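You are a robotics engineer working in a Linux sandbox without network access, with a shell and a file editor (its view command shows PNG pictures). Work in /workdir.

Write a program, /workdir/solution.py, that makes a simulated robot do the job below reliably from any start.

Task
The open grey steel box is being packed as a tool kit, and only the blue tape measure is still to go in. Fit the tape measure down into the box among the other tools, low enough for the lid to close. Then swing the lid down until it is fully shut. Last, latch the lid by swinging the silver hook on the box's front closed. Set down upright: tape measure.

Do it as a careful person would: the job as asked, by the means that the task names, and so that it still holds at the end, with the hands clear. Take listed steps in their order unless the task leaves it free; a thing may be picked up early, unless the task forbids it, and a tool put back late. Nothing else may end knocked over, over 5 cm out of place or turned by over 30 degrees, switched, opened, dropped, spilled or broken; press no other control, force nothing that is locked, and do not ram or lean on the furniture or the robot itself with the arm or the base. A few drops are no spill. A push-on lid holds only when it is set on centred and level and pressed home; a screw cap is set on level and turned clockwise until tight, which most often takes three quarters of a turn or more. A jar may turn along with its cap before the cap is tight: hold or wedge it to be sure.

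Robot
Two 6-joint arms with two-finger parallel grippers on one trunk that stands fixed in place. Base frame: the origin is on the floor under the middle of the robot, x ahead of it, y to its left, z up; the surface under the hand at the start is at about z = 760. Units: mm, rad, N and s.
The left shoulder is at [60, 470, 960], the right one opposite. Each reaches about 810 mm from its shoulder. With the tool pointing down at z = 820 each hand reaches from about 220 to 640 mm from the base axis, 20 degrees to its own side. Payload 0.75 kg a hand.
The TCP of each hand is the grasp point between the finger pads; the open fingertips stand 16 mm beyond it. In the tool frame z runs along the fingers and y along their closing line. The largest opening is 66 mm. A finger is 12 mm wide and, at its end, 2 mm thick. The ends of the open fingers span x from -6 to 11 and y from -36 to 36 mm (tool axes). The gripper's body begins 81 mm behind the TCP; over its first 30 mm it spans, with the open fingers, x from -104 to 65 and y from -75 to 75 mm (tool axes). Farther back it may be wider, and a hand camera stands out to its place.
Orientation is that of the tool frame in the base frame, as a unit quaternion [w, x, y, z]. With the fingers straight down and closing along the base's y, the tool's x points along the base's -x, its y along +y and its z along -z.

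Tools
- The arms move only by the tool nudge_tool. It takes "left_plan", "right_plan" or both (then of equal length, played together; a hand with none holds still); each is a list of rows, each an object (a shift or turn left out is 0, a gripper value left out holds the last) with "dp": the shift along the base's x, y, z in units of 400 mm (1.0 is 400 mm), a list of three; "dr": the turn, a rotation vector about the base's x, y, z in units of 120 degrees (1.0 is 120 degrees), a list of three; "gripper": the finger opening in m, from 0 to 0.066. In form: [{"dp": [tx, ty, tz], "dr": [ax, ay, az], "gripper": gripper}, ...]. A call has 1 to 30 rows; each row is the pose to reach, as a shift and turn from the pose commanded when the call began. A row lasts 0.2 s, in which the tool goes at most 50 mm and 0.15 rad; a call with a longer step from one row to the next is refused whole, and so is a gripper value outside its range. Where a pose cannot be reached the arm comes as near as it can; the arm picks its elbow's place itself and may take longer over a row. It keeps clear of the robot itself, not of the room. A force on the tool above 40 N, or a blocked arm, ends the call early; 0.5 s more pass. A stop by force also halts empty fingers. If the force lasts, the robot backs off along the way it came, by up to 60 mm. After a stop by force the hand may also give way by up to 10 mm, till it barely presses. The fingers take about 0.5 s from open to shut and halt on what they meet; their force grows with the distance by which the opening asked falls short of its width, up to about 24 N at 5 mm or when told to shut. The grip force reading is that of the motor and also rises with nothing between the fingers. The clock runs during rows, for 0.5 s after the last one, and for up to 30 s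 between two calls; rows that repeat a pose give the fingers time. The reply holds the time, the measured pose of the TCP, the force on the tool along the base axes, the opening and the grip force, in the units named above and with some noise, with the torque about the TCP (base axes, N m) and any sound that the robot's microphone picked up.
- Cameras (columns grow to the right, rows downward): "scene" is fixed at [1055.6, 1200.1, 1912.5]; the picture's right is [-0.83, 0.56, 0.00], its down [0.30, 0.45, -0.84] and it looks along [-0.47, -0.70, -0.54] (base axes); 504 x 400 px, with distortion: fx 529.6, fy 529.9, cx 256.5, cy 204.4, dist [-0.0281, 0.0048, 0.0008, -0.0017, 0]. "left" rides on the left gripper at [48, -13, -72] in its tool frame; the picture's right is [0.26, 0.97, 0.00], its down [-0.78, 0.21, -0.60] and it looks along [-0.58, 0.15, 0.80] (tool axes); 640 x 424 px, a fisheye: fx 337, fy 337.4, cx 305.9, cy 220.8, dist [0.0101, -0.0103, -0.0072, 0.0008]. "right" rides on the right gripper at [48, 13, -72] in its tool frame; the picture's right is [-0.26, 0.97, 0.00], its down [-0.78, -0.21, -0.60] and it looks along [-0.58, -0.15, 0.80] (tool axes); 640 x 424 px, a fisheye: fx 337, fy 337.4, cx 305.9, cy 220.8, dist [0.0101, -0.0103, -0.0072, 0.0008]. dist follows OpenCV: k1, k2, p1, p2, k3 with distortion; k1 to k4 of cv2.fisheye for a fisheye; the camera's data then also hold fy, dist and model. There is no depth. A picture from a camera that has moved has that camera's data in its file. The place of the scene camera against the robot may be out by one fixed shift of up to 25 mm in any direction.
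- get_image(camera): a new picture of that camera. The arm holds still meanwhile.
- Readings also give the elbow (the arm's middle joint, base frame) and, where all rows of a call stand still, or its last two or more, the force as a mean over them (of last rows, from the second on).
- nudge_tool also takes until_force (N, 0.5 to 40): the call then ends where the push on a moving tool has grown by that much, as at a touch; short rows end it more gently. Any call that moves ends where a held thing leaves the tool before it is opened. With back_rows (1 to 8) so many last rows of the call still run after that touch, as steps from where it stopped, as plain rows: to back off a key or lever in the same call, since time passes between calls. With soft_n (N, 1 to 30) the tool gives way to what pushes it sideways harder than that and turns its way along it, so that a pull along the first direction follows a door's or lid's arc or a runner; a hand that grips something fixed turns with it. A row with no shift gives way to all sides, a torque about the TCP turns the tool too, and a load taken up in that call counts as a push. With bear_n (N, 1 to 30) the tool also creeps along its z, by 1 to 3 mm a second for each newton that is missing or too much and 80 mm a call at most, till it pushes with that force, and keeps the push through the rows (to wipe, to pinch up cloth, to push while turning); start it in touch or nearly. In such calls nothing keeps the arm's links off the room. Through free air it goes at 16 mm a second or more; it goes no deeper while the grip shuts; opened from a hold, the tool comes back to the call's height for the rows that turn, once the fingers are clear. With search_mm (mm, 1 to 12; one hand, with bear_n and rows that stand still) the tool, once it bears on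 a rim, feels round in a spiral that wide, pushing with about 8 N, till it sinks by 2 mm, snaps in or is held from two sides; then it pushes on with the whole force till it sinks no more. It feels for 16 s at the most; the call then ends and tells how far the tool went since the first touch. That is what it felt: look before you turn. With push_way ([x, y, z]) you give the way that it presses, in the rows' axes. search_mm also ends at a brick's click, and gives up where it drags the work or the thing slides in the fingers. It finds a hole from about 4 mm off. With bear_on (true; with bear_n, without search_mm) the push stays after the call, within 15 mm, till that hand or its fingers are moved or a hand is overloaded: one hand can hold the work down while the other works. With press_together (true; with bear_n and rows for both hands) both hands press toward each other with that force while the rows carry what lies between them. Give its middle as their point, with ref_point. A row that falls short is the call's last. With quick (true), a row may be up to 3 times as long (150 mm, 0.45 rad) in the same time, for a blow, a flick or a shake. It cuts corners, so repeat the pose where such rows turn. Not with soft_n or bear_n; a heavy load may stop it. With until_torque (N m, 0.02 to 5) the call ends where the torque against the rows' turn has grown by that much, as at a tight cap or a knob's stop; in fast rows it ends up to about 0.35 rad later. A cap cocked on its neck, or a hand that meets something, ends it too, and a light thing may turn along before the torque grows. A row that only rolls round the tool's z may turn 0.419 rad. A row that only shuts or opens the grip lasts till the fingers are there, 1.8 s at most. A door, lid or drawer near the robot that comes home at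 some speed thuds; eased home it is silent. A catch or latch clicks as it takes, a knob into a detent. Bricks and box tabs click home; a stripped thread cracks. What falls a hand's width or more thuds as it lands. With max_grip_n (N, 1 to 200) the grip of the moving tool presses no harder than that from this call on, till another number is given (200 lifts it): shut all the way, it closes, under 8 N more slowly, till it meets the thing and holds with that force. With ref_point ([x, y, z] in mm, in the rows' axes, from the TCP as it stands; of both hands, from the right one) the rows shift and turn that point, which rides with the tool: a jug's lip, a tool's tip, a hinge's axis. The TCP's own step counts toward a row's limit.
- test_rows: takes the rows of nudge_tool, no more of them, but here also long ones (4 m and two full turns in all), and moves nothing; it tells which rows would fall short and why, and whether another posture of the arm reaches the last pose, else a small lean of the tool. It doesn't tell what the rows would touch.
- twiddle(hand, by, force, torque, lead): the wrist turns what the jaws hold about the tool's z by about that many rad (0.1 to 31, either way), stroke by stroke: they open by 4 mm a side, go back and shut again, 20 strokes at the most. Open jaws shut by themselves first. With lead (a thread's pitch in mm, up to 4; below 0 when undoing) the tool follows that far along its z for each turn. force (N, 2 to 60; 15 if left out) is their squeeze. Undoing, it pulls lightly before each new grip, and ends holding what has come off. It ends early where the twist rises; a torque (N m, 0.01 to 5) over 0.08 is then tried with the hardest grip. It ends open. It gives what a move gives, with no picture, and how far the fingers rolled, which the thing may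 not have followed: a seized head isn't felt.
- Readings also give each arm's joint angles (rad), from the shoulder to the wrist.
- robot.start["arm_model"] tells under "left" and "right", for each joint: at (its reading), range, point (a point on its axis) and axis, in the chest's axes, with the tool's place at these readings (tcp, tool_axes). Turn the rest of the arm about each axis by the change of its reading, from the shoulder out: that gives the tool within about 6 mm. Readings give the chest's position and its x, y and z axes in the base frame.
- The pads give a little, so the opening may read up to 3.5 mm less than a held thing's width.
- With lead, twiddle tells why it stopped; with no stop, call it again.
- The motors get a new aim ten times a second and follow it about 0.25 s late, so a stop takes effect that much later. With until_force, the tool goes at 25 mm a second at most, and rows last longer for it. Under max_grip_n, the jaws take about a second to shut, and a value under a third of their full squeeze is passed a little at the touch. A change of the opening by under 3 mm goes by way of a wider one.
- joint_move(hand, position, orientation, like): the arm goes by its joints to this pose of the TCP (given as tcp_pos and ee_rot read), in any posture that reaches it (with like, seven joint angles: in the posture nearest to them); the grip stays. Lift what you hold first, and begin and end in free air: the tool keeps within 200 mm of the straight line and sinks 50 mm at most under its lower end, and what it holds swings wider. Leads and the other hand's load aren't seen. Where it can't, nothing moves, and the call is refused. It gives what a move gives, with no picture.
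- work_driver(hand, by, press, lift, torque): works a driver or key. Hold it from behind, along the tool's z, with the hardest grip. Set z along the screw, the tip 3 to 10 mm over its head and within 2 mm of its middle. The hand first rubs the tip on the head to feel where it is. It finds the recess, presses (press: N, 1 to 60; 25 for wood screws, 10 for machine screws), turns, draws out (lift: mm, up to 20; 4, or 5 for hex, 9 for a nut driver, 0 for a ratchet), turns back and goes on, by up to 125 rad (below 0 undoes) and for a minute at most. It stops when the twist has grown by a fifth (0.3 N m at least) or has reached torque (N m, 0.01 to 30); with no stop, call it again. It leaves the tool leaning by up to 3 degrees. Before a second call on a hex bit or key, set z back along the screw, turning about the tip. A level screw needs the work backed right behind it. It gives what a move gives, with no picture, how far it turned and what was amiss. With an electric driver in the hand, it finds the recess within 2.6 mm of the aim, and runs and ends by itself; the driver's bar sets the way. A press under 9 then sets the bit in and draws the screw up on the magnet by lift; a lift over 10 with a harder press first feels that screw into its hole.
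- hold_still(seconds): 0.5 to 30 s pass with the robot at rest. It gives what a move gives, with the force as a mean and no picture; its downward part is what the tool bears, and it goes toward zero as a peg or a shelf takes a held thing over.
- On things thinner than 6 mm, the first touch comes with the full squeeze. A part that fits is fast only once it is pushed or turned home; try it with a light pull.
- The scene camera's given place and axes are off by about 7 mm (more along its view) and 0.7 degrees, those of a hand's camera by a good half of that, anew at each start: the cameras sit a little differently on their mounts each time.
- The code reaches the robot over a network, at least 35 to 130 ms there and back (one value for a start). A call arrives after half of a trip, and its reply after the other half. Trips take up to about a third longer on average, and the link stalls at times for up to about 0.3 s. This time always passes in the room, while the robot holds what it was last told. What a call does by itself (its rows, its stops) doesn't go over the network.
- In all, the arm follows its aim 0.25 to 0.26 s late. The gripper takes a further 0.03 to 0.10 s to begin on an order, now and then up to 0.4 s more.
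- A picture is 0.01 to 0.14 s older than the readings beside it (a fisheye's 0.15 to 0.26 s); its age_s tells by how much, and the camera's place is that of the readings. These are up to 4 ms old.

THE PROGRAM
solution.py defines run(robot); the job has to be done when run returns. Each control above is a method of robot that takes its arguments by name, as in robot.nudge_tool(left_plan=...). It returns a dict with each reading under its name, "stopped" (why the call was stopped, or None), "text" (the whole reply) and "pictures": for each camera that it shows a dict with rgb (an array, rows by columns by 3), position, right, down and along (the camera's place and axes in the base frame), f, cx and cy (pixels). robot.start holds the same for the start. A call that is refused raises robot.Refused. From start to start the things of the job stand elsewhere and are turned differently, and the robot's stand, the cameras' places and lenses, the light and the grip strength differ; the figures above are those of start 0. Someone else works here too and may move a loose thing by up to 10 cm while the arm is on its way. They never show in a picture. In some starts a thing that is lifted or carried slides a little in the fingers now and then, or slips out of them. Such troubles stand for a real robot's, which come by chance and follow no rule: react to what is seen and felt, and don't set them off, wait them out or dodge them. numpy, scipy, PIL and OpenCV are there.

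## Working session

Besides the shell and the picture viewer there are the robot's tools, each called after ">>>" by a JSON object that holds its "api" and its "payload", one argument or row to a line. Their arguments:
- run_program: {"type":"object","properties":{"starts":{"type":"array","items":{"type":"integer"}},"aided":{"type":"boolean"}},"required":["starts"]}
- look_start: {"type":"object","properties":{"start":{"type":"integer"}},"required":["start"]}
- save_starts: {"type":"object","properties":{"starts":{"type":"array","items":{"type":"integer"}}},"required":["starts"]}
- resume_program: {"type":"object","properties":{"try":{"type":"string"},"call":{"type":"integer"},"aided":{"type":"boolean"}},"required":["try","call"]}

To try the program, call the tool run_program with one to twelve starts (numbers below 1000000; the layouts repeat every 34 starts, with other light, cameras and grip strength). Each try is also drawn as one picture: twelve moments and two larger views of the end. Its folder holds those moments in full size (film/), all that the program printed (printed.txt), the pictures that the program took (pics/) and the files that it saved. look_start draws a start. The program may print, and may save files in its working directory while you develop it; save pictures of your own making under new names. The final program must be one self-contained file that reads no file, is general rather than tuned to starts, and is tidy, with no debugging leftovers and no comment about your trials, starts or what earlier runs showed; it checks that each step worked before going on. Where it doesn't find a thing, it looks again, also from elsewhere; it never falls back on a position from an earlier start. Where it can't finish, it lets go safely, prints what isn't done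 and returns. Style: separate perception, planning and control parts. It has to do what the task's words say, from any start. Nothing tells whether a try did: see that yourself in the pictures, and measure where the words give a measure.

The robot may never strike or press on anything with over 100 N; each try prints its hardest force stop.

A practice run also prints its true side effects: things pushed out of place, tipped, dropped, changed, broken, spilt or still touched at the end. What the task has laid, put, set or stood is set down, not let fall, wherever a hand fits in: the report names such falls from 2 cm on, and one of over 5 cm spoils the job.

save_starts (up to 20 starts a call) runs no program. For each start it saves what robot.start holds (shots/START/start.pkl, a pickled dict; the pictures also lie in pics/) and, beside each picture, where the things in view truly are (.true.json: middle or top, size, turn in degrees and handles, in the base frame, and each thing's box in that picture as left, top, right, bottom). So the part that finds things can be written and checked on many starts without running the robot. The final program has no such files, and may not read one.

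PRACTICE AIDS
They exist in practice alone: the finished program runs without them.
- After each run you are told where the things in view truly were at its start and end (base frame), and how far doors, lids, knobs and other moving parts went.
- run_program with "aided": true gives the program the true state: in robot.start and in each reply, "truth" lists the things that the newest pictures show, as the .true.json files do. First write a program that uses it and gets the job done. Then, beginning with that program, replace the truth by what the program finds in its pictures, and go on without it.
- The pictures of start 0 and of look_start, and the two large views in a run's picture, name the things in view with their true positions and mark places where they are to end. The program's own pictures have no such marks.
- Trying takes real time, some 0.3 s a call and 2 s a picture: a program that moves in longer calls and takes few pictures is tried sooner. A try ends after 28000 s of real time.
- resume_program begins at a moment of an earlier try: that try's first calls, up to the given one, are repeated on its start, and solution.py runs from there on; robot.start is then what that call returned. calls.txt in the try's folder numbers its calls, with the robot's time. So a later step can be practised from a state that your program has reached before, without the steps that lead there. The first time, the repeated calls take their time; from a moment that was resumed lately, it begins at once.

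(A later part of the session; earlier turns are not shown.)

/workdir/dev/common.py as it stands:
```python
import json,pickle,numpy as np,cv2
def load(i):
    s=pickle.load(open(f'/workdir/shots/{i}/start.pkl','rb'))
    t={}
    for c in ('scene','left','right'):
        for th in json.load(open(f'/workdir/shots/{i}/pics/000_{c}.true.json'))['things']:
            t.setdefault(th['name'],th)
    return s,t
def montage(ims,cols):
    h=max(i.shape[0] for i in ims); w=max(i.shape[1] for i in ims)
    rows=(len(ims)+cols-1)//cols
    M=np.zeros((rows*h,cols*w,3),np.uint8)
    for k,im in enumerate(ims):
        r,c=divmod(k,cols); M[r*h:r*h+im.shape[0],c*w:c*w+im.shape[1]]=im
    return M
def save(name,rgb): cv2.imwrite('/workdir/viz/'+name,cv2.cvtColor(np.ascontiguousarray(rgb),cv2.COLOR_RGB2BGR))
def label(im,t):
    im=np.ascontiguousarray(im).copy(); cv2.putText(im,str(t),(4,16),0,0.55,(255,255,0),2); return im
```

```bash
cd /workdir; cat src/50_control.py src/60_task.py
```

```text
# ----------------------------------------------------------------------------
# Control
# ----------------------------------------------------------------------------

FAST, STEADY, SLOW = 42, 25, 8  # mm per row


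class Arm:
    """One arm and its camera. Its poses are the readings, corrected by what the camera has shown."""

    def __init__(self, robot, side):
        self.robot, self.side = robot, side
        self.sign = 1 if side == "left" else -1
        start = robot.start
        chest = pose(np.transpose(start["chest axes"]), start["chest position"])
        self.chain = Kinematics(start["arm_model"][side], chest)
        self.shoulder = self.chain.points[1]
        self.error = np.zeros(6)
        self.lead = np.zeros(6)
        self.sag = np.zeros(6)
        self.seen_box = False
        self._note(start)
        self.home = self.q
        self.mount = calibrate_mount(start["pictures"][side], self.read, self.opening)
        self.held = None

    def _note(self, reply):
        w, x, y, z = reply[f"{self.side}_ee_rot"]
        self.read = pose(Rotation.from_quat([x, y, z, w]).as_matrix(), reply[f"{self.side}_tcp_pos"])
        angles = np.array(reply[f"{self.side}_joint angles"])[self.chain.used]
        self.q = self.chain.solve(self.read, angles)[0]
        self.opening = reply[f"{self.side}_grip_width"]
        self.text = reply["text"]

    @property
    def pose(self):
        return offset(self.read, self.error)

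    def pose_at(self, q):
        return offset(self.chain.forward(q)[0], self.error)

    def posture_for(self, target):
        """Rough joint angles for a pose with the fingers pointing down."""
        way = target[:3, 3] - self.shoulder
        bearing = np.arctan2(way[1], way[0])
        roll = (np.arctan2(-target[1, 0], -target[0, 0]) - bearing + np.pi) % (2 * np.pi) - np.pi
        return np.array([-bearing * self.sign, 0.2, 1.7, 0, 1.2, roll * self.sign])

    def joints_for(self, target, seed=None):
        """Joint angles for a pose, clear of the limits and of full stretch, or None."""
        q, miss = self.chain.solve(offset(target, -self.error), self.q if seed is None else seed, margin=0.03)
        return q if miss < 0.5 and q[2] > 0.6 else None

    def look(self):
        view = View(self.robot.get_image(camera=self.side)["pictures"][self.side], self.pose @ self.mount)
        for hull in finger_hulls(self.opening):
            view.ignore(place(self.pose, hull))
        return view

    def body(self):
        """Points of the hand and of what it holds, in the tool frame."""
        load = [] if self.held is None else [place(self.held, TAPE_BULK)]
        return np.vstack([PALM, finger_points(self.opening), *load])

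    def grip(self, opening):
        self._note(self.robot.nudge_tool(**{f"{self.side}_plan": [{"gripper": opening / 1000}] * 2}))

    def _friction(self, q):
        """The angle by which each joint's command has to lead before the joint moves."""
        reach = np.linalg.norm((self.chain.forward(q)[0][:3, 3] - self.shoulder)[:2])
        return np.radians([0.16, 0.25 + 0.0022 * reach, 0.52, 0.28, 0.28, 0.15])

    def _commands(self, path):
        """Joint commands that lead a path by the friction, in steps that a row allows."""
        q, lead = self.q, self.lead
        commands = [q + lead]
        for goal in path:
            way = np.sign(goal - q) * (np.abs(goal - q) > 3e-4)
            lead = lead + way * np.maximum(0.8 * self._friction(goal) - way * (lead - self.sag), 0)
            for command in ([q + lead] if len(commands) == 1 else []) + [goal + lead]:
                step = difference(self.chain.forward(command)[0], self.chain.forward(commands[-1])[0])
                commands += list(np.linspace(commands[-1], command, rows_for(step, 46) + 1)[1:])
            q = goal
        return commands

    def run(self, path, **options):
        """Follow joint angles; tells whether the path was run to its end."""
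        before, commands = self.q, self._commands(path)
        for first in range(0, len(commands) - 1, 30):
            begin, *poses = (self.chain.forward(q)[0] for q in commands[first:first + 31])
            rows = [{"dp": (d[:3] / 400).tolist(), "dr": (d[3:] / np.radians(120)).tolist()}
                    for d in (difference(T, begin) for T in poses)]
            reply = self.robot.nudge_tool(**{f"{self.side}_plan": rows}, **options)
            self._note(reply)
            if reply["stopped"]:
                self.lead = np.zeros(6)
                if "until_force" in options:
                    return False
                raise Trouble(f"the {self.side} arm was stopped: {reply['stopped']}")
        self.lead = commands[-1] - self.q
        friction, way = self._friction(self.q), np.sign(self.q - before)
        slid = (np.abs(self.q - before) > 0.004) & (way * (path[-1] - [before, *path][-2]) > 0)
        self.sag = np.where(slid, self.lead - way * friction,
                            np.clip(self.sag, self.lead - friction, self.lead + friction))
        return True

    def follow(self, targets, pace=STEADY, **options):
        """Go through poses on straight lines."""
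        T, q, path = self.pose, self.q, []
        for target in targets:
            step = difference(target, T)
            count = rows_for(step, pace)
            for k in range(1, count + 1):
                q, miss = self.chain.solve(offset(offset(T, step * k / count), -self.error), q, margin=0.02)
                if miss > 8:
                    raise Trouble(f"a pose is out of the {self.side} arm's reach")
                path.append(q)
            T = target
        return self.run(path, **options)

    def swing(self, goal, pace=FAST):
        """Go to joint angles through free air."""
        poses = [self.chain.forward(q)[0] for q in np.linspace(self.q, goal, 9)]
        count = max(rows_for(8 * difference(b, a), pace) for a, b in zip(poses, poses[1:]))
        self.run(np.linspace(self.q, goal, count + 1)[1:])

    def settle(self, target, tolerance=1.2):
        """Take out what friction has left of the way to a pose in free air."""
        for _ in range(3):
            if np.linalg.norm(difference(target, self.pose) * (1, 1, 1, 100, 100, 100)) < tolerance:
                break
            self.follow([target], SLOW)

    def creep(self, way, limit, step=2.5):
        """Go on in small steps until the tool stays behind; tells whether that came within the limit."""
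        start, stalls = self.pose, 0
        while stalls < 2:
            gone = difference(self.pose, start)[:3] @ way
            if gone > limit:
                return False
            self.follow([shifted(start, way * (gone + step))], SLOW)
            stalls = stalls + 1 if difference(self.pose, start)[:3] @ way < gone + 0.3 * step else 0
            note('creep', difference(self.pose, start))
        return True


def rows_for(step, pace):
    return int(max(np.linalg.norm(step[:3]), 330 * np.linalg.norm(step[3:])) / pace) + 1


# ----------------------------------------------------------------------------
# The job
# ----------------------------------------------------------------------------

class Job:
    def __init__(self, robot):
        self.robot = robot
        self.left, self.right = Arm(robot, "left"), Arm(robot, "right")
        self.box = None
        self.lid = LID_OPEN

    # Looking and moving

    def locate_box(self):
        picture = self.robot.start["pictures"]["scene"]
        for _ in range(3):
            self.box = find_box(View(picture), self.lid)
            if self.box is not None:
                note('box', self.box)
                return
            picture = self.robot.get_image(camera="scene")["pictures"]["scene"]
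        raise Trouble("the box was not found")

    def sight(self, arm, doubt=spread(4, 1.2)):
        """A picture from a hand. Where it shows the box, that corrects the box's place and the hand's turn."""
        view = arm.look()
        around = copy(view)
        if arm.held is not None:
            around.ignore(place(arm.pose @ arm.held, TAPE_BULK[::3]))
        model = box_model(self.lid)
        doubt = doubt if arm.seen_box else spread(15, 3.5)
        fit = model.fit(around, self.box, doubt, arm.pose[:3, 3], trials=5000 if arm.seen_box else 20000)
        view.shows_box = fit.share > 0.42 and fit.matched > 35
        if view.shows_box:
            hand = inverse(fit.pose) @ arm.pose
            rotation, position = self.box[:3, :3], arm.read[:3, 3]
            arm.error = difference(pose(rotation @ hand[:3, :3], position), arm.read)
            self.box = pose(rotation, position - rotation @ hand[:3, 3])
            arm.seen_box = True
            view.camera = arm.pose @ arm.mount
        self.robot.log[-1].update(camera=view.camera, box=self.box, lid=self.lid, tool=arm.pose)
        note('sight', fit.share, int(fit.matched), self.box, np.degrees(arm.error[3:]))
        return view

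    def travel(self, arm, target, seed=None, pace=FAST):
        goal = arm.joints_for(target, arm.posture_for(target) if seed is None else seed)
        if goal is None:
            raise Trouble(f"a pose is out of the {arm.side} arm's reach")
        self.travel_to(arm, goal, pace)

    def travel_to(self, arm, goal, pace=FAST):
        things = Block(self.box, (-500, -900, -50), (500, 900, TAPE_HEIGHT))
        for stop in plan_route(arm, goal, obstacles(self.box, self.lid) + [things]):
            arm.swing(stop, pace)

    def view_of(self, arm, point, distance):
        """Look along the box at a point given in its frame."""
        self.travel(arm, vantage(arm, place(self.box, point), along_box(arm, self.box), distance))
        return self.sight(arm, spread(6, 2))

    # The tape measure

    def choose_spot(self, arm):
        for x, y, distance in ((-45, 110, 330), (-30, 80, 290), (0, 20, 360), (30, 110, 330)):
            view = self.view_of(arm, (x, y * arm.sign, FLOOR), distance)
            if view.shows_box:
                spot, margin = plan_spot(arm, self.box, floor_room(view, self.box))
                note('spot', spot, margin)
                if margin > 4:
                    return spot
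        raise Trouble("no free place was found in the box")

    def tape_on_table(self, view):
        outside = copy(view)
        for block in box_blocks(self.lid):
            outside.ignore(place(self.box @ block.frame, list(product(*zip(block.low, block.high)))))
        found = find_tape(outside, self.box[2, 3])
        return None if found is None else pose(turn(Z, heading(found)), found[:3, 3])

    def search_tape(self, arm):
        for x, y, distance in ((-20, 330, 400), (-20, 470, 400), (-110, 260, 330), (80, 260, 330), (0, 600, 400)):
            tape = self.tape_on_table(self.view_of(arm, (x, y * arm.sign, TAPE_HUB[2]), distance))
            if tape is not None:
                return tape
        raise Trouble("the tape measure was not found")

    def follow_tape(self, arm, tape):
        view = self.sight(arm)
        found = track_tape(view, tape, spread((6, 6, 2), (1, 1, 5)))
        return self.tape_on_table(view) if found is None else pose(turn(Z, heading(found)), found[:3, 3])

    def reach_tape(self, arm, tape):
        """Bring the open fingers around the tape measure, looking again on the way; returns its pose."""
        for _ in range(5):
            grasp, opening = plan_grasp(arm, tape, obstacles(self.box, self.lid))
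            grip = inverse(tape) @ grasp
            self.travel(arm, leaned(arm, backed(grasp, 100), grasp[:3, 3]))
            arm.grip(opening)
            for standoff in (42, 0):
                seen = self.follow_tape(arm, tape)
                if seen is None or np.linalg.norm(difference(seen, tape) * (1, 1, 1, 80, 80, 80)) > 14:
                    break
                tape = seen
                arm.settle(backed(tape @ grip, 42))
                if standoff == 0:
                    arm.follow([tape @ grip], SLOW)
                    note('at grasp', difference(arm.pose, tape @ grip))
                    return tape
            arm.follow([leaned(arm, backed(grasp, 100), grasp[:3, 3])])
            tape = self.search_tape(arm) if seen is None else seen
        raise Trouble("the tape measure kept moving")

    def check_hold(self, arm, view):
        """Update how the tape measure sits in the fingers."""
        if arm.opening < TAPE_WIDTH - 8:
            raise Trouble("the tape measure is not in the fingers")
        in_hand = copy(view)
        in_hand.camera = arm.mount
        found = track_tape(in_hand, arm.held, spread((4, 1, 4), (1, 7, 1)))
        if found is not None:
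            arm.held = found
        note('held', place(arm.held, TAPE_HUB), np.degrees(np.arctan2(arm.held[0, 2], -arm.held[2, 2])), arm.opening)

    def pick_tape(self, arm):
        tape = self.reach_tape(arm, self.search_tape(arm))
        arm.grip(0)
        hub = place(inverse(arm.pose) @ tape, TAPE_HUB) * (1, 0, 1)
        upright = axes(-Z, np.sign(arm.pose[:3, 0] @ tape[:3, 0]) * X)
        arm.held = pose(upright, hub - upright @ TAPE_HUB)
        arm.follow([backed(arm.pose, 15)], SLOW)
        self.check_hold(arm, arm.look())
        arm.follow([backed(arm.pose, 50), leaned(arm, shifted(backed(arm.pose, 50), 85 * Z))])

    def place_tape(self, arm, spot):
        def above(height):
            rotation = along_box(arm, self.box)
            tape = pose(axes(Z, rotation @ arm.held[:3, 0]) if False else self.box[:3, :3] @ turn(Z, 90), place(self.box, spot + height * Z))
            if tape[:3, 0] @ rotation @ arm.held[:3, 0] < 0:
                tape = tape @ pose(turn(Z, 180))
            return leaned(arm, tape @ inverse(arm.held), axis=self.box[:3, 0])

        self.travel(arm, above(RIM + 22), pace=STEADY)
        for height in (RIM - 10, 55, 10):
            self.check_hold(arm, self.sight(arm))
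            arm.follow([above(height)], 12)
            arm.settle(above(height), 2.5)
            note('above', height, difference(arm.pose, above(height)))
        if not arm.creep(-Z, 20):
            raise Trouble("the tape measure did not meet the box's floor")
        tape = arm.pose @ arm.held
        note('down', inverse(self.box) @ tape)
        arm.grip(RELEASE_OPENING)
        arm.held = None
        start = arm.pose
        arm.follow([backed(start, 35), leaned(arm, shifted(start, 130 * Z), axis=self.box[:3, 0])], 12)
        arm.grip(FULL_OPENING)
        view = self.view_of(arm, spot + TAPE_HUB[2] * Z, 260)
        found = track_tape(view, pose(turn(Z, heading(tape)), place(self.box, spot)), spread((5, 5, 3), (2, 2, 5)))
        if found is None:
            raise Trouble("the tape measure is not standing in the box")
        note('stands', inverse(self.box) @ found)

    def pack_tape(self):
        self.locate_box()
        spot = self.choose_spot(self.left)
        self.pick_tape(self.left)
        self.place_tape(self.left, spot)

    # The lid

    def shut_lid(self):
        arm, depth, gap = self.left, 30, 36
        self.travel(arm, fork_pose(self.box, LID_OPEN - 7, -70, FULL_OPENING), seed=np.array([0.16, 0.72, 1.22, 1.63, 1.42, 1.46]))
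        self.sight(arm, spread(7, 2.5))
        arm.settle(fork_pose(self.box, LID_OPEN - 7, -25, FULL_OPENING), 3)
        self.sight(arm)
        arm.follow([fork_pose(self.box, LID_OPEN - 7, depth, FULL_OPENING)], 12)
        arm.grip(gap)
        arm.follow([fork_pose(self.box, angle, depth, gap) for angle in range(LID_OPEN - 9, 11, -4)], 12)
        self.lid = 12
        self.sight(arm, spread(6, 2))
        arm.follow([fork_pose(self.box, 7, 22, gap)], SLOW)
        note('fork', difference(arm.pose, fork_pose(self.box, 7, 22, gap)))
        arm.creep(-Z, 22)
        note('rest', inverse(self.box) @ arm.pose)
        arm.look()
        start = arm.pose
        arm.follow([shifted(start, self.box[:3, :3] @ (0, 30, -0.36 * 30))], 2.5)
        note('out', inverse(self.box) @ arm.pose)
        self.lid = 0
        arm.follow([shifted(arm.pose, self.box[:3, :3] @ (0, 50, 10))], 12)
        arm.grip(FULL_OPENING)
        self.sight(arm)
        self.travel_to(arm, arm.home)

    # The hook

    def latch(self):
        arm = self.right
        rotation = axes(turn(Z, 40) @ turn(Y, 45) @ X, -X)
        seed = np.array([1.2, 0.2, 2, -1, 0.8, 2])
        self.travel(arm, backed(pusher_pose(self.box, rotation, 92, 45), 140), seed=seed)
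        view = self.sight(arm)
        note('hook', swing_angle(view, self.box, hook_edges, range(-4, 76, 2)))
        arm.grip(0)
        arm.settle(backed(pusher_pose(self.box, rotation, 92, 50), 40), 3)
        view = self.sight(arm)
        note('hook', swing_angle(view, self.box, hook_edges, range(-4, 76, 2)))


def run(robot):
    job = Job(robot)
    job.pack_tape()
    job.shut_lid()
    job.latch()
```

```bash
cd /workdir; cat src/20_vision.py src/30_perception.py
```

```text
# ----------------------------------------------------------------------------
# Perception, tools: pictures, and wire models fitted to their edges
# ----------------------------------------------------------------------------

class View:
    """A picture, the pose of its camera, and its edges."""

    DIRECTIONS = 12

    def __init__(self, picture, camera=None):
        self.rgb = picture["rgb"]
        self.height, self.width = self.rgb.shape[:2]
        self.camera = self.given_camera(picture) if camera is None else camera
        self.fisheye = picture["model"] == "fisheye"
        self.focal = np.array([picture["f"], picture["fy"]])
        self.centre = np.array([picture["cx"], picture["cy"]])
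        self.distortion = np.array(picture["dist"], float)
        self.usable = np.ones((self.height, self.width), bool)
        self.log = cv2.GaussianBlur(np.log(self.rgb.astype(np.float32) + 25), (0, 0), 0.8)
        self.gx = cv2.Sobel(self.log, cv2.CV_32F, 1, 0, scale=1 / 8)
        self.gy = cv2.Sobel(self.log, cv2.CV_32F, 0, 1, scale=1 / 8)
        self._maps = {}

    @staticmethod
    def given_camera(picture):
        return pose(axes(picture["along"], picture["right"]), picture["position"])

    def project(self, points):
        """Pixels of base-frame points."""
        p = place(inverse(self.camera), points)
        d = self.distortion
        if self.fisheye:
            r = np.hypot(p[..., 0], p[..., 1]) + 1e-9
            t = np.arctan2(r, p[..., 2])
            xy = p[..., :2] * (t * np.polyval([*d[::-1], 1], t * t) / r)[..., None]
        else:
            x, y = p[..., 0] / p[..., 2], p[..., 1] / p[..., 2]
            r2 = np.minimum(x * x + y * y, 2)
            k = np.polyval([d[4], d[1], d[0], 1], r2) + 2 * (d[2] * y + d[3] * x)
            xy = np.stack([x * k + d[3] * r2, y * k + d[2] * r2], -1)
        return xy * self.focal + self.centre

    def on_level(self, pixel, height):
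        """The point at this height that a pixel shows."""
        undistort = cv2.fisheye.undistortPoints if self.fisheye else cv2.undistortPoints
        plain = (np.reshape(pixel, (1, 1, 2)) - self.centre) / self.focal
        ray = self.camera[:3, :3] @ np.r_[undistort(plain, np.eye(3), self.distortion).ravel(), 1]
        eye = self.camera[:3, 3]
        return eye + ray * (height - eye[2]) / min(ray[2], -1e-3)

    def sample(self, image, pixels):
        """Values of an image at pixels; zero outside it."""
        padded = np.pad(image, [(1, 1), (1, 1)] + [(0, 0)] * (image.ndim - 2))
        column = np.clip(pixels[..., 0] + 1.5, 0, self.width + 1).astype(int)
        row = np.clip(pixels[..., 1] + 1.5, 0, self.height + 1).astype(int)
        return padded[row, column]

    def outline(self, points):
        """The mask of a convex body with these corners."""
        between = np.linspace(points[:, None], points[None], 9).reshape(-1, 3)
        pixels = self.project(between[place(inverse(self.camera), between)[:, 2] > 0])
        if len(pixels) < 3:
            return np.zeros(self.usable.shape, bool)
        hull = cv2.convexHull(np.int32(np.clip(pixels, -5000, 5000)))
        return cv2.fillConvexPoly(np.zeros(self.usable.shape, np.uint8), hull, 1) > 0

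    def ignore(self, points):
        """Leave out what a convex body hides."""
        self.usable = self.usable & (cv2.dilate(np.uint8(self.outline(points)), np.ones((7, 7))) == 0)
        self._maps = {}

    @staticmethod
    def _across(gx, gy, nx, ny):
        """How much more the picture changes along a normal than square to it."""
        along = np.sqrt(((gx * nx + gy * ny) ** 2).mean(-1))
        square = np.sqrt(((gy * nx - gx * ny) ** 2).mean(-1))
        return np.maximum(along - square, 0)

    def edge_maps(self, blur):
        """For each direction of the normal: how much edge there is within `blur` pixels."""
        if blur not in self._maps:
            disc = cv2.getStructuringElement(cv2.MORPH_ELLIPSE, (2 * blur + 1,) * 2)
            maps = []
            for angle in np.arange(self.DIRECTIONS) * np.pi / self.DIRECTIONS:
                c, s = np.float32(np.cos(angle)), np.float32(np.sin(angle))
                dx, dy = round(3 * float(s)), round(3 * float(c))
                line = cv2.line(np.zeros((7, 7), np.float32), (3 + dx, 3 - dy), (3 - dx, 3 + dy), 1)
                edge = self._across(self.gx, self.gy, c, s) ** 2
                edge = cv2.filter2D(edge / (edge + 0.02 ** 2), -1, line / line.sum())
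                edge = cv2.GaussianBlur(cv2.dilate(edge, disc), (0, 0), 0.6 * blur)
                maps.append(np.pad((edge - 0.7 * cv2.blur(edge, (41, 41))) * self.usable, 1))
            self._maps[blur] = np.array(maps, np.float32)
        return self._maps[blur]

    def nearest_edges(self, pixels, normals, polarity, reach):
        """How far along each normal the best edge within reach lies, and how clear it is."""
        steps = np.arange(-reach - 1, reach + 1.01, 0.5)
        gx = gy = 0
        for aside in (-1.5, 0, 1.5):
            start = pixels + aside * normals[:, ::-1] * (-1, 1)
            line = np.float32(start[:, None] + steps[:, None] * normals[:, None])
            gx = gx + cv2.remap(self.gx, line, None, cv2.INTER_LINEAR) / 3
            gy = gy + cv2.remap(self.gy, line, None, cv2.INTER_LINEAR) / 3
        nx, ny = normals[:, 0, None, None], normals[:, 1, None, None]
        edge = self._across(gx, gy, nx, ny) * ((gx * nx + gy * ny).sum(-1) * polarity[:, None] >= 0)
        inner = edge[:, 1:-1]
        clear = (inner >= edge[:, :-2]) * (inner > edge[:, 2:]) * inner ** 2 / (inner ** 2 + 0.012 ** 2)
        best = (clear * np.exp(-0.5 * (steps[1:-1] / (0.6 * reach)) ** 2)).argmax(1)
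        rows = np.arange(len(pixels))
        a, b, c = (edge[rows, best + k] for k in range(3))
        fine = 0.25 * np.clip((a - c) / np.minimum(a - 2 * b + c, -1e-9), -1, 1)
        return steps[best + 1] + fine, clear[rows, best]


class Block(NamedTuple):
    """A cuboid: its frame and its least and greatest corner in that frame."""
    frame: np.ndarray
    low: tuple
    high: tuple

    def distance(self, points):
        p = place(inverse(self.frame), points)
        outside = np.maximum(self.low - p, p - self.high)
        return np.linalg.norm(np.maximum(outside, 0), axis=-1) + np.minimum(outside.max(-1), 0)

    def hides(self, points, eye):
        start = place(inverse(self.frame), points)
        way = place(inverse(self.frame), eye) - start
        way[np.abs(way) < 1e-9] = 1e-9
        a, b = (np.add(self.low, 0.15) - start) / way, (np.add(self.high, -0.15) - start) / way
        enter, leave = np.minimum(a, b).max(1), np.maximum(a, b).min(1)
        return (leave > enter) & (leave > 1e-3) & (enter < 1)


class Edge(NamedTuple):
    """A straight edge; if given, its brighter side and the sides from which it does and doesn't show."""
    a: tuple
    b: tuple
    bright: tuple = (0, 0, 0)
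    facing: tuple = (0, 0, 0)
    averted: tuple = (0, 0, 0)

    def moved(self, T):
        return Edge(*place(T, self[:2]), *(np.array(self[2:]) @ T[:3, :3].T))


class Fit(NamedTuple):
    pose: np.ndarray
    matched: float
    share: float


class Wireframe:
    """Points along a thing's edges, and the blocks that may hide them."""

    def __init__(self, edges, blocks=(), spacing=8):
        samples = []
        for a, b, *sides in np.array(edges, float):
            count = max(1, int(np.linalg.norm(b - a) / spacing))
            samples += [(a + (b - a) * (k + 0.5) / count, unit(b - a), *sides) for k in range(count)]
        self.points, self.tangents, self.bright, self.facing, self.averted = np.array(samples).transpose(1, 0, 2)
        self.blocks = blocks

    def _facing_camera(self, view, T):
        camera = inverse(T) @ view.camera
        sight = self.points - camera[:3, 3]
        sight /= np.linalg.norm(sight, axis=1)[:, None]
        seen = ((sight * self.facing).sum(1) <= 0) & ((sight * self.averted).sum(1) >= 0)
        seen &= (sight @ camera[:3, 2] > 0.3) & (np.abs((sight * self.tangents).sum(1)) < 0.96)
        for block in self.blocks:
            seen &= ~block.hides(self.points, camera[:3, 3])
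        return np.flatnonzero(seen)

    def seen(self, view, T):
        """The points that show at this pose: places, pixels, edge normals and polarities."""
        index = self._facing_camera(view, T)
        index = index[view.sample(view.usable, view.project(place(T, self.points[index])))]
        points = place(T, self.points[index])
        pixels = view.project(points)
        along, bright = (view.project(points + way[index] @ T[:3, :3].T) - pixels
                         for way in (self.tangents, self.bright))
        normals = along[:, ::-1] * (-1, 1) / np.linalg.norm(along, axis=1)[:, None]
        return points, pixels, normals, np.sign((bright * normals).sum(1))

    def rate(self, view, guess, pivot, deltas, blur, most=160):
        """How well the edges match for each shift and turn (about the pivot) of a guess."""
        index = self._facing_camera(view, guess)
        pixels = view.project(place(guess, self.points[index]))
        size = np.array([view.width, view.height])
        index = index[(np.abs(pixels - size / 2) < size / 2 + 30).all(1)]
        thin = len(index) // most + 1
        index = index[::thin]
        ends = place(guess, [self.points[index], self.points[index] + self.tangents[index]]) - pivot
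        rates = []
        for part in np.array_split(deltas, len(deltas) // 1000 + 1):
            turns = Rotation.from_rotvec(part[:, 3:]).as_matrix().transpose(0, 2, 1)
            a, b = (view.project(end @ turns + (pivot + part[:, None, :3])) for end in ends)
            angle = np.arctan2(b[..., 0] - a[..., 0], a[..., 1] - b[..., 1])
            direction = np.round(angle / np.pi * view.DIRECTIONS).astype(int) % view.DIRECTIONS
            cell = np.clip(a + 1.5, 0, size + 1).astype(int)
            rates.append(view.edge_maps(blur)[direction, cell[..., 1], cell[..., 0]].sum(1))
        return thin * np.concatenate(rates)

    def refine(self, view, guess, pivot, delta, doubt):
        """Pull a pose onto the nearest edges by robust least squares."""
        anchor = pose(position=pivot)
        for reach in (6, 4, 3, 2, 2, 1.5):
            T = offset(anchor, delta) @ inverse(anchor) @ guess
            points, pixels, normals, polarity = self.seen(view, T)
            if len(points) < 10:
                return -np.inf, Fit(guess, 0, 0)
            gaps, clear = view.nearest_edges(pixels, normals, polarity, reach)
            slope = np.stack([((view.project(points + axis) - pixels) * normals).sum(1) for axis in (X, Y, Z)], 1)
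            J = np.c_[slope, np.cross(points - pivot - delta[:3], slope)]
            step = np.zeros(6)
            for _ in range(4):
                weight = 0.1 * clear / (1 + ((gaps - J @ step) / (0.35 * reach)) ** 2)
                step = np.linalg.solve(J.T @ (J * weight[:, None]) + np.diag(doubt ** -2),
                                       J.T @ (weight * gaps) - delta / doubt ** 2)
            delta = difference(offset(offset(anchor, delta), step), anchor)
        matched = float((clear * np.exp(-0.5 * ((gaps - J @ step) / 0.9) ** 2)).sum())
        T = offset(anchor, delta) @ inverse(anchor) @ guess
        return matched - 0.5 * ((delta / doubt) ** 2).sum(), Fit(T, matched, matched / len(points))

    def fit(self, view, guess, doubt, pivot=None, trials=5000):
        """The pose that matches the picture best, about `doubt` from the guess at the pivot."""
        pivot = guess[:3, 3] if pivot is None else pivot
        random = np.random.default_rng(0)

        def merit(deltas, blur):
            return self.rate(view, guess, pivot, deltas, blur) - 0.5 * ((deltas / doubt) ** 2).sum(1)

        deltas = 1.1 * doubt * random.normal(size=(trials, 6))
        deltas = deltas[np.argsort(-merit(deltas, 4))[:30]]
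        scale = (5000 / trials) ** 0.5
        for blur, width in ((4, 0.35), (4, 0.2), (2, 0.12), (2, 0.06)):
            near = deltas[:, None] + scale * width * doubt * random.normal(size=(len(deltas), 60, 6))
            near[:, 0] = deltas
            merits = merit(near.reshape(-1, 6), blur).reshape(len(deltas), -1)
            deltas = near[np.arange(len(deltas)), merits.argmax(1)]
        results = [self.refine(view, guess, pivot, delta, doubt) for delta in deltas[np.argsort(-merits.max(1))[:6]]]
        return max(results, key=lambda result: result[0])[1]


# ----------------------------------------------------------------------------
# Perception, things
# ----------------------------------------------------------------------------

TAPE = tape_model()
TAPE_PAINT = tape_paint()


def calibrate_mount(picture, tool, opening):
    """Where a hand's camera truly sits on the tool, from how it sees the fingers."""
    view = View(picture)
    fit = finger_model(opening).fit(view, tool, spread(3.3, 0.25), view.camera[:3, 3], trials=2000)
    return inverse(fit.pose if fit.share > 0.5 else tool) @ view.camera


def find_box(view, lid_angle):
    """The box anywhere in front of the robot, or None."""
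    model = box_model(lid_angle)
    rough = model.fit(view, pose(position=(420, 0, TABLE)), spread((90, 130, 1), (0.1, 0.1, 9)), trials=20000)
    fit = model.fit(view, rough.pose, spread((12, 12, 8), (0.5, 0.5, 2)), trials=2000)
    return pose(turn(Z, heading(fit.pose)), fit.pose[:3, 3]) if fit.share > 0.36 else None


def swing_angle(view, box, edges_at, angles, blocks=()):
    """The angle at which a hinged part's edges match the picture best, and the share that match."""
    shares = []
    for angle in angles:
        _, pixels, normals, polarity = Wireframe(edges_at(angle), blocks, spacing=3).seen(view, box)
        gaps, clear = view.nearest_edges(pixels, normals, polarity, 3) if len(pixels) else (0, 0)
        shares.append(np.sum(clear * np.exp(-0.5 * (gaps / 1.5) ** 2)) / (len(pixels) + 5))
    return angles[int(np.argmax(shares))], max(shares)


def floor_room(view, box):
    """For points of the box's floor (in its frame): the distance to the nearest tool or unseen place."""
    cell = 2
    xs, ys = (np.arange(WALL - half, half - WALL + 1, cell) for half in (BOX_X, BOX_Y))
    grid = np.stack(np.broadcast_arrays(xs[:, None], ys[None], FLOOR), -1).astype(float)
    pixels = view.project(place(box, grid))
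    contrast = np.sqrt((view.gx ** 2 + view.gy ** 2).mean(2))
    taken = (view.sample(contrast, pixels) > 0.03) | ~view.sample(view.usable, pixels)
    eye = place(inverse(box), view.camera[:3, 3])
    at_rim = grid + (eye - grid) * (RIM - FLOOR) / (eye[2] - FLOOR)
    taken |= (np.abs(at_rim[..., :2]) > (BOX_X - WALL - 2, BOX_Y - WALL - 2)).any(-1)
    _, patches, stats, _ = cv2.connectedComponentsWithStats(np.uint8(taken))
    taken &= stats[patches, cv2.CC_STAT_AREA] > 12
    room = cell * cv2.distanceTransform(np.uint8(~np.pad(taken, 1, constant_values=True)), cv2.DIST_L2, 5)[1:-1, 1:-1]

    def lookup(points):
        index = np.clip(np.round((points[..., :2] - grid[0, 0, :2]) / cell), 0, np.array(room.shape) - 1).astype(int)
        return room[index[..., 0], index[..., 1]]
    return lookup


def soft_step(value, width):
    return 1 / (1 + np.exp(-np.clip(value / width, -20, 20)))


def tape_colours(view):
    """How dark and how blue each pixel is, from 0 to 1."""
    red, green, blue = view.log.transpose(2, 0, 1)
    blueness = soft_step(blue - (red + green) / 2 - 0.17, 0.04) * soft_step(0.3 - (green - red), 0.04)
    darkness = soft_step(np.log(135) - view.log.mean(2), 0.1) * (1 - blueness)
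    return darkness, blueness


def colour_match(view, colours, T, shifts=np.zeros((1, 3))):
    """For each shift of a tape measure's pose: the share of its dark and of its blue parts that look so."""
    shares = []
    for image, paint in zip(colours, TAPE_PAINT):
        points = place(T, paint[:, 0])
        weight = np.maximum(paint[:, 1] @ T[:3, :3].T @ unit(view.camera[:3, 3] - T[:3, 3]) - 0.1, 0)
        pixels = view.project(points + shifts[:, None])
        weight = weight * view.sample(view.usable, pixels)
        shares.append((view.sample(image, pixels) * weight).sum(1) / (weight.sum(1) + 0.5))
    return shares


def blue_spots(view, colours, table):
    """Places on the table with a small blue patch beside something dark, the likeliest first."""
    darkness, blueness = colours
    mask = cv2.morphologyEx(np.uint8((blueness > 0.5) & view.usable), cv2.MORPH_OPEN, np.ones((2, 2)))
    _, _, stats, centres = cv2.connectedComponentsWithStats(mask)
    spots = []
    for (*_, area), (column, row) in zip(stats[1:], centres[1:]):
        spot = view.on_level((column, row), table + 45)
        scale = view.focal[0] / np.linalg.norm(spot - view.camera[:3, 3])
        if 25 < area / scale ** 2 < 2600 and scale > 0.4 and 150 < spot[0] < 700:
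            around = cv2.getRectSubPix(np.float32(darkness * view.usable), (int(60 * scale),) * 2, (column, row))
            spots.append((around.mean() * min(area / scale ** 2, 150), spot))
    chosen = []
    for _, spot in sorted(spots, key=lambda entry: -entry[0]):
        if all(np.linalg.norm(spot - other) > 25 for other in chosen):
            chosen.append(spot)
    return chosen[:6]


def fit_tape(view, colours, guess, doubt):
    """A tape measure near a guess, and how sure it is, from 0 to 1."""
    fit = TAPE.fit(view, guess, doubt, place(guess, TAPE_HUB), trials=1000)
    dark, blue = colour_match(view, colours, fit.pose)
    return fit.pose, fit.share * min(1, fit.matched / 25) * dark[0] * blue[0] ** 0.5


def find_tape(view, table):
    """The pose of the tape measure standing at this height, or None."""
    colours = tape_colours(view)
    steps = np.arange(-36, 37, 4)
    grid = np.array([(x, y, 0, 0, 0, 0) for x in steps for y in steps], float)
    guesses = []
    for spot in blue_spots(view, colours, table):
        for yaw in range(0, 360, 15):
            guess = pose(turn(Z, yaw), (*spot[:2], table))
            dark, blue = colour_match(view, colours, guess, grid[:, :3])
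            merit = dark * blue * (10 + np.maximum(TAPE.rate(view, guess, spot, grid, 2, most=80), 0))
            guesses.append((merit.max(), offset(guess, grid[merit.argmax()])))
    guesses.sort(key=lambda entry: -entry[0])
    fits = [fit_tape(view, colours, guess, spread((4, 4, 2), (1, 1, 7))) for _, guess in guesses[:4]]
    found, sureness = max(fits, key=lambda fit: fit[1], default=(None, 0))
    note('find_tape', found, sureness)
    return found if sureness > 0.22 else None


def track_tape(view, guess, doubt):
    """The tape measure where it is expected, or None."""
    found, sureness = fit_tape(view, tape_colours(view), guess, doubt)
    note('track', found, sureness)
    return found if sureness > 0.27 else None
```

```bash
cd /workdir; cat src/40_planning.py; for f in wrap env e2 fl show t14; do echo "#### $f"; cat dev/$f.py; done; ls runs
```

```text
# ----------------------------------------------------------------------------
# Planning
# ----------------------------------------------------------------------------

DOWN = np.diag([-1.0, 1, -1])
GRIP_HEIGHT = 52
RELEASE_OPENING = 40
OWN_BODY = [Block(np.eye(4), (-300, -600, 0), (178, 600, 840)), Block(np.eye(4), (-70, -70, 0), (70, 70, 1700)),
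            Block(np.eye(4), (-20, 390, 0), (140, 550, 1000)), Block(np.eye(4), (-20, -550, 0), (140, -390, 1000))]


def obstacles(box, lid_angle):
    return [block._replace(frame=box @ block.frame) for block in box_blocks(lid_angle)] + OWN_BODY


def clearance(poses, body, blocks):
    points = np.vstack([place(T, body) for T in poses])
    return min(block.distance(points).min() for block in blocks)


def backed(T, distance):
    """A tool pose drawn back along its fingers."""
    return shifted(T, -distance * T[:3, 2])


def leaned(arm, T, pivot=None, axis=None):
    """The pose itself, or else its least lean about a pivot, that the arm reaches."""
    pivot = T[:3, 3] if pivot is None else pivot
    axis = np.cross(T[:3, 3] - arm.shoulder, Z) if axis is None else axis
    for lean in sorted(range(-36, 37, 3), key=abs):
        candidate = hinged(axis, pivot, lean) @ T
        if arm.joints_for(candidate, arm.posture_for(candidate)) is not None:
            return candidate
    raise Trouble(f"a pose is out of the {arm.side} arm's reach")


def along_box(arm, box):
    """Fingers down and closing across the box, the camera looking along it from the arm's side."""
    return box[:3, :3] @ turn(Z, -90 * arm.sign) @ DOWN


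def vantage(arm, point, rotation, distance):
    """A pose from which the camera sees a point at this distance, just ahead of the fingertips."""
    sight = arm.mount[:3, 3] + distance * unit((-0.3, 0.08 * arm.sign, 1))
    return leaned(arm, pose(rotation, point - rotation @ sight), point)


def plan_route(arm, goal, blocks):
    """Joint angles to pass on the way to a goal: none if that is clear, else raised ones."""
    body = arm.body()
    ends = clearance([arm.pose, arm.pose_at(goal)], body, blocks)
    best = (-np.inf, None)
    for first, second in ((0, 0), (0.2, 0), (0, 0.2), (0.2, 0.2), (0.45, 0), (0, 0.45), (0.45, 0.45)):
        stops = [q - lift * np.eye(6)[1] for q, lift in ((arm.q, first), (goal, second)) if lift] + [goal]
        path = np.vstack([np.linspace(a, b, 16) for a, b in zip([arm.q] + stops, stops)])
        room = clearance([arm.pose_at(q) for q in path], body, blocks)
        if room > min(30, ends - 3):
            return stops
        best = max(best, (room, stops), key=lambda entry: entry[0])
    if best[0] < 5:
        raise Trouble(f"there is no clear way for the {arm.side} arm")
    return best[1]


def plan_spot(arm, box, room):
    """The place on the box's floor with most room for the tape measure and the fingers, and that room."""
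    spots = lattice((-60, -150, FLOOR), (60, 150, FLOOR), 2)
    foot = lattice((-TAPE_WIDTH / 2, -TAPE_LENGTH / 2, 0), (TAPE_WIDTH / 2, TAPE_LENGTH / 2, 0), 8)
    beside_hand = BOX_X - WALL - np.abs(spots[:, 0]) - finger_points(RELEASE_OPENING)[:, 1].max()
    margins = np.minimum(room(spots[:, None] + foot).min(1), beside_hand + 2)
    reach = np.linalg.norm(place(box, spots) - arm.shoulder, axis=1)
    best = np.argmax(np.minimum(margins, 15) - 0.01 * reach - 0.1 * np.maximum(reach - 590, 0))
    return spots[best], margins[best]


def plan_grasp(arm, tape, blocks):
    """The grasp across the tape measure's sides with most room: its pose and the opening for it."""
    case = Block(tape, (-TAPE_LENGTH / 2, -17, 0), (TAPE_LENGTH / 2, 17, TAPE_HEIGHT - 2))
    options = []
    for flip, lean, aside, along, opening in product((0, 180), (0, -8, 8, -16, 16, -24, 24), (0, -3, 3, -6, 6),
                                                     (0, -8, 8), (FULL_OPENING, 58, 51, 45)):
        T = tape @ pose(turn(X, lean) @ turn(Z, flip) @ DOWN, (along, aside, GRIP_HEIGHT))
        roll = abs(arm.posture_for(T)[5])
        options.append((0.17 * abs(lean) + 0.1 * abs(aside) + 0.1 * abs(along) + 0.5 * roll, T, opening))
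    best = (-6, None, None)
    for cost, T, opening in sorted(options, key=lambda option: option[0]):
        fingers, approach = finger_points(opening), [backed(T, distance) for distance in (0, 15, 40, 90)]
        merit = min(12, clearance(approach, fingers, [case]) + 1) - cost
        for body in (fingers, PALM):
            if merit > best[0]:
                merit = min(merit, clearance(approach, body, blocks) - cost)
        if merit > best[0] and all(arm.joints_for(U, arm.posture_for(U)) is not None for U in approach[::2]):
            best = (merit, T, opening)
    note('grasp merit', best[0], best[2], None if best[1] is None else inverse(tape) @ best[1])
    if best[1] is None:
        raise Trouble("there is no room for the fingers around the tape measure")
    return best[1:]


def fork_pose(box, angle, depth, opening):
    """The left hand at the lid's left side, `depth` of its fingers over and under the lid."""
    position = (LID_HINGE[0] - 165, BOX_Y + 16 - depth, LID_LOW - 2 + opening / 2)
    return box @ lid_frame(angle) @ pose(axes(-Y, -X), position)


def pusher_pose(box, rotation, angle, radius):
    """The shut fingertips just behind the tab of a hook that stands at this angle."""
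    tip = place(hook_frame(angle), HOOK_PIVOT + (-11, -14.5, radius))
    return box @ pose(rotation, tip - rotation @ (2.5, 0, 15))
#### wrap


# ---- development only
import pickle as _pk, traceback as _tb
_run = run
class _Log:
    def __init__(s, r): s._r = r; s.log = []; s.start = r.start; s.Refused = r.Refused; s.truth = r.start.get('truth'); s.n = 0; s.snap = {}
    def __getattr__(s, k):
        f = getattr(s._r, k)
        def call(**kw):
            if _J: s.snap[s.n] = _state()
            rep = f(**kw); s.n += 1
            if rep.get('truth'): s.truth = rep['truth']
            s.log.append(dict(kind='pic' if k == 'get_image' else 'move', cam=kw.get('camera'), rep=rep, kw=kw, n=s.n))
            if k != 'get_image' and any(w in rep['text'].lower() for w in ('sound', 'heard', 'click', 'thud', 'short')) or rep.get('stopped'):
                print('  [%d]' % s.n, ' '.join(l for l in rep['text'].split('\n') if not l.startswith(('left_', 'right_', 'chest', 'left joints', 'right joints')))[:260])
            return rep
        return call
_look = Arm.look
def _look2(self):
    v = _look(self); self.robot.log[-1].update(camera=v.camera, tool=self.pose, read=self.read, mount=self.mount, opening=self.opening, usable=np.packbits(v.usable)); return v
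Arm.look = _look2
def note(*a):
    def f(x):
        if isinstance(x, np.ndarray):
            if x.shape == (4, 4): x = np.r_[x[:3, 3], heading(x)]
            elif x.shape == (6,): x = np.r_[x[:3], np.degrees(x[3:])]
            return '[' + ' '.join('%.1f' % v for v in x.ravel()) + ']'
        return '%.2f' % x if isinstance(x, (float, np.floating)) else str(x)
    print('%d:' % _L.n, *map(f, a))
_J = []
def _state():
    j = _J[0]
    return _pk.dumps(dict(job={k: v for k, v in vars(j).items() if isinstance(v, (int, float, np.ndarray))}, **{h: {k: v for k, v in vars(getattr(j, h)).items() if k not in ('robot', 'chain')} for h in ('left', 'right')}))
_init = Job.__init__
def _init2(self, robot): _init(self, robot); _J[:] = [self]
Job.__init__ = _init2
def resume(robot, name, n):
    import glob
    d = _pk.load(open(glob.glob('/workdir/runs/%s*' % name)[0] + '/log.pkl', 'rb')); robot.start = d['start']; robot.n = n
    j = Job(robot); st = _pk.loads(d['snap'][n]); vars(j).update(st['job']); vars(j.left).update(st['left']); vars(j.right).update(st['right'])
    return j
def tr():
    t = _L.truth or []; t = t['things'] if isinstance(t, dict) else t; t = {x['name']: x for x in t}
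    return ' '.join('%s %s' % (k[-4:], t[k].get('now', t[k].get('centre', [0])[:2])) for k in ('steel battery box', 'battery box lid', 'battery box hook') if k in t)
def run(robot):
    global _L
    _L = _Log(robot)
    try: _run(_L)
    except Exception: _tb.print_exc(file=__import__('sys').stdout)
    finally: _pk.dump(dict(start=_L.start, log=_L.log, snap={**_L.snap, **({_L.n: _state()} if _J else {})}), open('log.pkl', 'wb'))
#### env
import sys,glob,time; sys.path.insert(0,'/workdir/dev')
from common import *
for _f in sorted(glob.glob('/workdir/src/*.py')): exec(compile(open(_f).read(),_f,'exec'))
def note(*a): pass
np.set_printoptions(suppress=True,precision=2,linewidth=170)
def true_box(t):
    b=t['safe box']; return pose(turn(Z,b['yaw']+90),(*b['top'][:2],760))
def true_tape(t):
    p=t['tape measure']; return pose(turn(Z,p['yaw']),(*p['centre'][:2],p['foot_top_z'][0]))
def deg(d): return np.r_[d[:3],np.degrees(d[3:])]
def read_pose(s,h):
    w,x,y,z=s[h+'_ee_rot']; return pose(Rotation.from_quat([x,y,z,w]).as_matrix(),s[h+'_tcp_pos'])
def draw(v,M,T,im=None,s=1):
    im=v.rgb.copy() if im is None else im
    if s!=1 and im.shape[1]==v.width: im=cv2.warpAffine(im,np.array([[s,0,0],[0,s,0.]]),(int(v.width*s),int(v.height*s)),flags=cv2.INTER_CUBIC)
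    P,uv,n,pol=M.seen(v,T)
    if len(P)==0: return im
    off,w=v.nearest_edges(uv,n,pol,2)
    for p,o,ww in zip(uv,off,w): cv2.circle(im,tuple(np.int32(p*s*16)),16,(0,255,0) if ww>.5 and abs(o)<1.2 else (255,0,0),-1,cv2.LINE_AA,4)
    return im
def crop(im,x0,y0,x1,y1,s,gamma=0.7):
    im=(255*(im/255.)**gamma).astype(np.uint8)
    return cv2.warpAffine(im,np.array([[s,0,-x0*s],[0,s,-y0*s]],float),(int((x1-x0)*s),int((y1-y0)*s)),flags=cv2.INTER_CUBIC)
def logpics(run):
    import glob
    d=glob.glob(f'/workdir/runs/{run}*')[0]
    return [e for e in pickle.load(open(d+'/log.pkl','rb'))['log'] if e['kind']=='pic']
def mkview(e):
    p=e['rep']['pictures'][e['cam']]; v=View(p,e.get('camera'))
    if 'usable' in e: v.usable=np.unpackbits(e['usable']).reshape(v.usable.shape).astype(bool)
    return v
def things(e):
    t=e['rep'].get('truth') or []; t=t['things'] if isinstance(t,dict) else t
    return {x['name']:x for x in t}
#### e2

def run(robot):
    self = resume(robot, '011', 48); arm = self.left; gap = 50; box0 = self.box
    def fk(a, d, roll, pitch, gap=gap):
        T = fork_pose(self.box, a, d, gap); L = self.box @ lid_frame(a); p = place(L, (102 - 165, 194, 122))
        return hinged(L[:3, 0], p, pitch) @ hinged(L[:3, 1], p, roll) @ T
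    arm.follow([fk(16, 30, 0, 0, 36)], SLOW); arm.grip(gap); arm.follow([fk(14, 30, 0, 0)], SLOW)
    for roll, pitch in ((20, 0), (-20, 0), (0, 25)):
        arm.follow([fk(14, 28, roll, pitch)], SLOW); out = []
        for d in (20, 15, 11, 8, 5):
            T = fk(14, d, roll, pitch); arm.follow([T], SLOW); arm.look(); note(roll, pitch, d, difference(arm.pose, T)[:3], tr())
        arm.follow([fk(14, 28, roll, pitch)], SLOW); arm.follow([fk(14, 28, 0, 0)], SLOW); self.lid = 14; self.sight(arm, spread(6, 2)); note(tr())
#### fl
import pickle,sys,glob,numpy as np
d=pickle.load(open(glob.glob('/workdir/runs/%s*'%sys.argv[1])[0]+'/log.pkl','rb')); a,b=int(sys.argv[2]),int(sys.argv[3]); j=-1
for e in d['log']:
    j+=e['kind']=='pic'
    if not a<=e['n']<=b: continue
    if e['kind']=='pic':
        t=e['rep'].get('truth') or []; t=t['things'] if isinstance(t,dict) else t
        print(e['n'],'pic',j,[(x['name'][-4:],x.get('centre',x.get('top')),x.get('now',x.get('yaw'))) for x in t if 'box' in x['name'] or 'tape' in x['name']]); continue
    h='left' if 'left_plan' in e['kw'] else 'right'; r=e['rep']
    print(e['n'],h[0],len(e['kw'].get(h+'_plan',[])),r['time_s'],r[h+'_tcp_pos'],'F',r[h+'_contact_force'],r[h+'_grip_width'],r['stopped'] or '')
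#### show
import sys; sys.path.insert(0,'/workdir/dev')
from common import *
L=pickle.load(open(sys.argv[1]+'/log.pkl','rb'))['log']
P=[(k,e) for k,e in enumerate(L) if e['kind']=='pic']
sel=eval(sys.argv[2]) if len(sys.argv)>2 else range(len(P))
sc=float(sys.argv[3]) if len(sys.argv)>3 else 1
cols=int(sys.argv[4]) if len(sys.argv)>4 else 3
ims=[label(cv2.resize(P[j][1]['rep']['pictures'][P[j][1]['cam']]['rgb'],None,fx=sc,fy=sc,interpolation=cv2.INTER_AREA if sc<1 else cv2.INTER_CUBIC),f"{j} {P[j][1].get('tag','')}") for j in sel]
save('a.png',montage(ims,cols))
#### t14
from env import *
s,t=load(0); K=Kinematics(s['arm_model']['right'],pose(position=s['chest position']))
boxes=[true_box(load(i)[1]) for i in range(34)]
B=[Block(np.eye(4),(-100,-195,0),(100,195,147)),Block(np.eye(4),(-117,61,138),(-100,131,143)),Block(np.eye(4),(-112,-4,130),(-100,4,140))]
PL=Block(np.eye(4),(-300,-600,0),(178,600,840))
F=finger_points(66); H=np.vstack([F,PALM])
def tip(a,r=32): return place(hook_frame(a),(-117,-14.5,95+r))
res=[]
for az in range(25,76,5):
  for pitch in range(25,56,5):
    z=turn(Z,az)@turn(Y,pitch)@X
    for roll in range(-60,61,10):
        R=axes(z,-X)@turn(Z,roll); lo=-np.sign(R[2,1])
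        Ts=[pose(R,tip(a)-R@(2.5,33*lo,15)) for a in(85,65,45,20,-5)]
        own=F[(F[:,1]*lo>0)&(F[:,2]<-8)]; oth=F[F[:,1]*lo<0]
        c,cf,co=(min(b.distance(place(T,P)).min() for T in Ts for b in B) for P in(PALM,own,oth))
        if c<14 or cf<9 or co<12: continue
        n=-lo*R[:,1]; slope=np.degrees(np.arctan2(n[1],n[2]))
        ok=[]
        for k in range(34):
            if PL.distance(place(boxes[k]@Ts[0],H)).min()<6: continue
            q=np.array([1.2,.2,2,-1,.8,2]); m=9
            for T in Ts[::2]:
                q,e=K.solve(boxes[k]@T,q,.03)
                if e>.5 or q[2]<.3: m=-1; break
                m=min(m,q[4])
            if m>.3: ok.append(k)
            elif k==0: break
        if len(ok)>15: res.append((az,pitch,roll,round(c),round(cf),round(co),'slope',round(slope),len(ok),[k for k in range(34) if k not in ok][:6],q.round(1)))
res.sort(key=lambda r:(-r[8],r[7]))
for r in res[:30]: print(*r)
print(len(res))
for r in sorted(res,key=lambda r:r[7])[:8]: print(*r)
002_start1
004_start0
005_start0
006_start0
007_start1
007_start2
007_start3
007_start4
008_start12
009_start19
010_start0
011_start0
012_start0
```

View /workdir/start0/pics/000_scene.png

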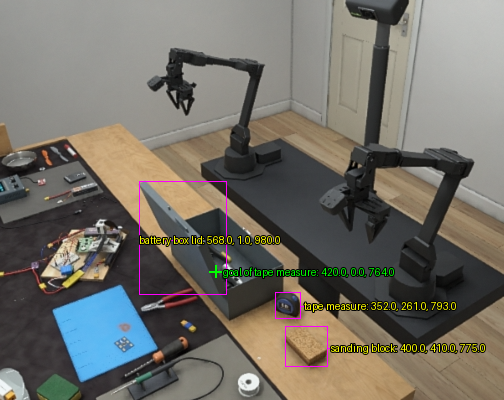

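```bash
cd /workdir; cat runs/012_start0/printed.txt | cut -c1-200 | head -50; python3 dev/show.py runs/012_start0 "[6,8,10,12,13,14,15,16]" 0.6 4
```

```text
54: 20 0 20 [-0.7 -1.6 -0.7]  box [420.0, 0.0]  lid 14.5 hook 70.0
56: 20 0 15 [-0.3 0.5 -0.8]  box [420.0, 0.0]  lid 14.8 hook 70.0
58: 20 0 11 [-0.4 -2.5 -0.4]  box [420.0, 1.0]  lid 14.8 hook 70.0
60: 20 0 8 [-0.3 -0.1 1.1]  box [419.0, 6.0]  lid 15.3 hook 70.0
62: 20 0 5 [-0.5 -0.2 0.9]  box [418.0, 8.0]  lid 15.2 hook 70.0
65: sight 0.70 166 [433.2 19.5 765.4 -0.1] [2.1 2.2 -3.6]
65:  box [418.0, 8.0]  lid 13.0 hook 70.0
68: -20 0 20 [-1.1 -1.5 -2.2]  box [418.0, 8.0]  lid 12.5 hook 70.0
70: -20 0 15 [0.4 0.9 1.7]  box [418.0, 8.0]  lid 14.0 hook 70.0
72: -20 0 11 [0.1 0.5 1.3]  box [418.0, 8.0]  lid 13.6 hook 70.0
74: -20 0 8 [0.2 -0.2 -0.4]  box [418.0, 8.0]  lid 13.2 hook 70.0
76: -20 0 5 [0.2 -0.0 -1.1]  box [418.0, 8.0]  lid 12.9 hook 70.0
79: sight 0.64 162 [433.4 9.4 761.8 -0.1] [2.0 3.4 -4.0]
79:  box [420.0, -2.0]  lid 11.8 hook 70.0
82: 0 25 20 [0.3 -0.6 1.4]  box [420.0, -2.0]  lid 10.3 hook 70.0
84: 0 25 15 [-0.8 0.8 -0.0]  box [420.0, -2.0]  lid 10.0 hook 70.0
86: 0 25 11 [0.3 -0.8 -0.1]  box [420.0, -2.0]  lid 10.2 hook 70.0
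  [87] time_s: 136.2 heard: thud
88: 0 25 8 [1.3 2.0 2.2]  box [420.0, -2.0]  lid -0.0 hook 70.0
90: 0 25 5 [-0.0 -0.3 1.5]  box [420.0, -2.0]  lid -0.0 hook 70.0
93: sight 0.37 126 [433.4 9.4 761.8 -0.1] [2.0 3.4 -4.0]
93:  box [420.0, -8.0]  lid -0.0 hook 70.0
```

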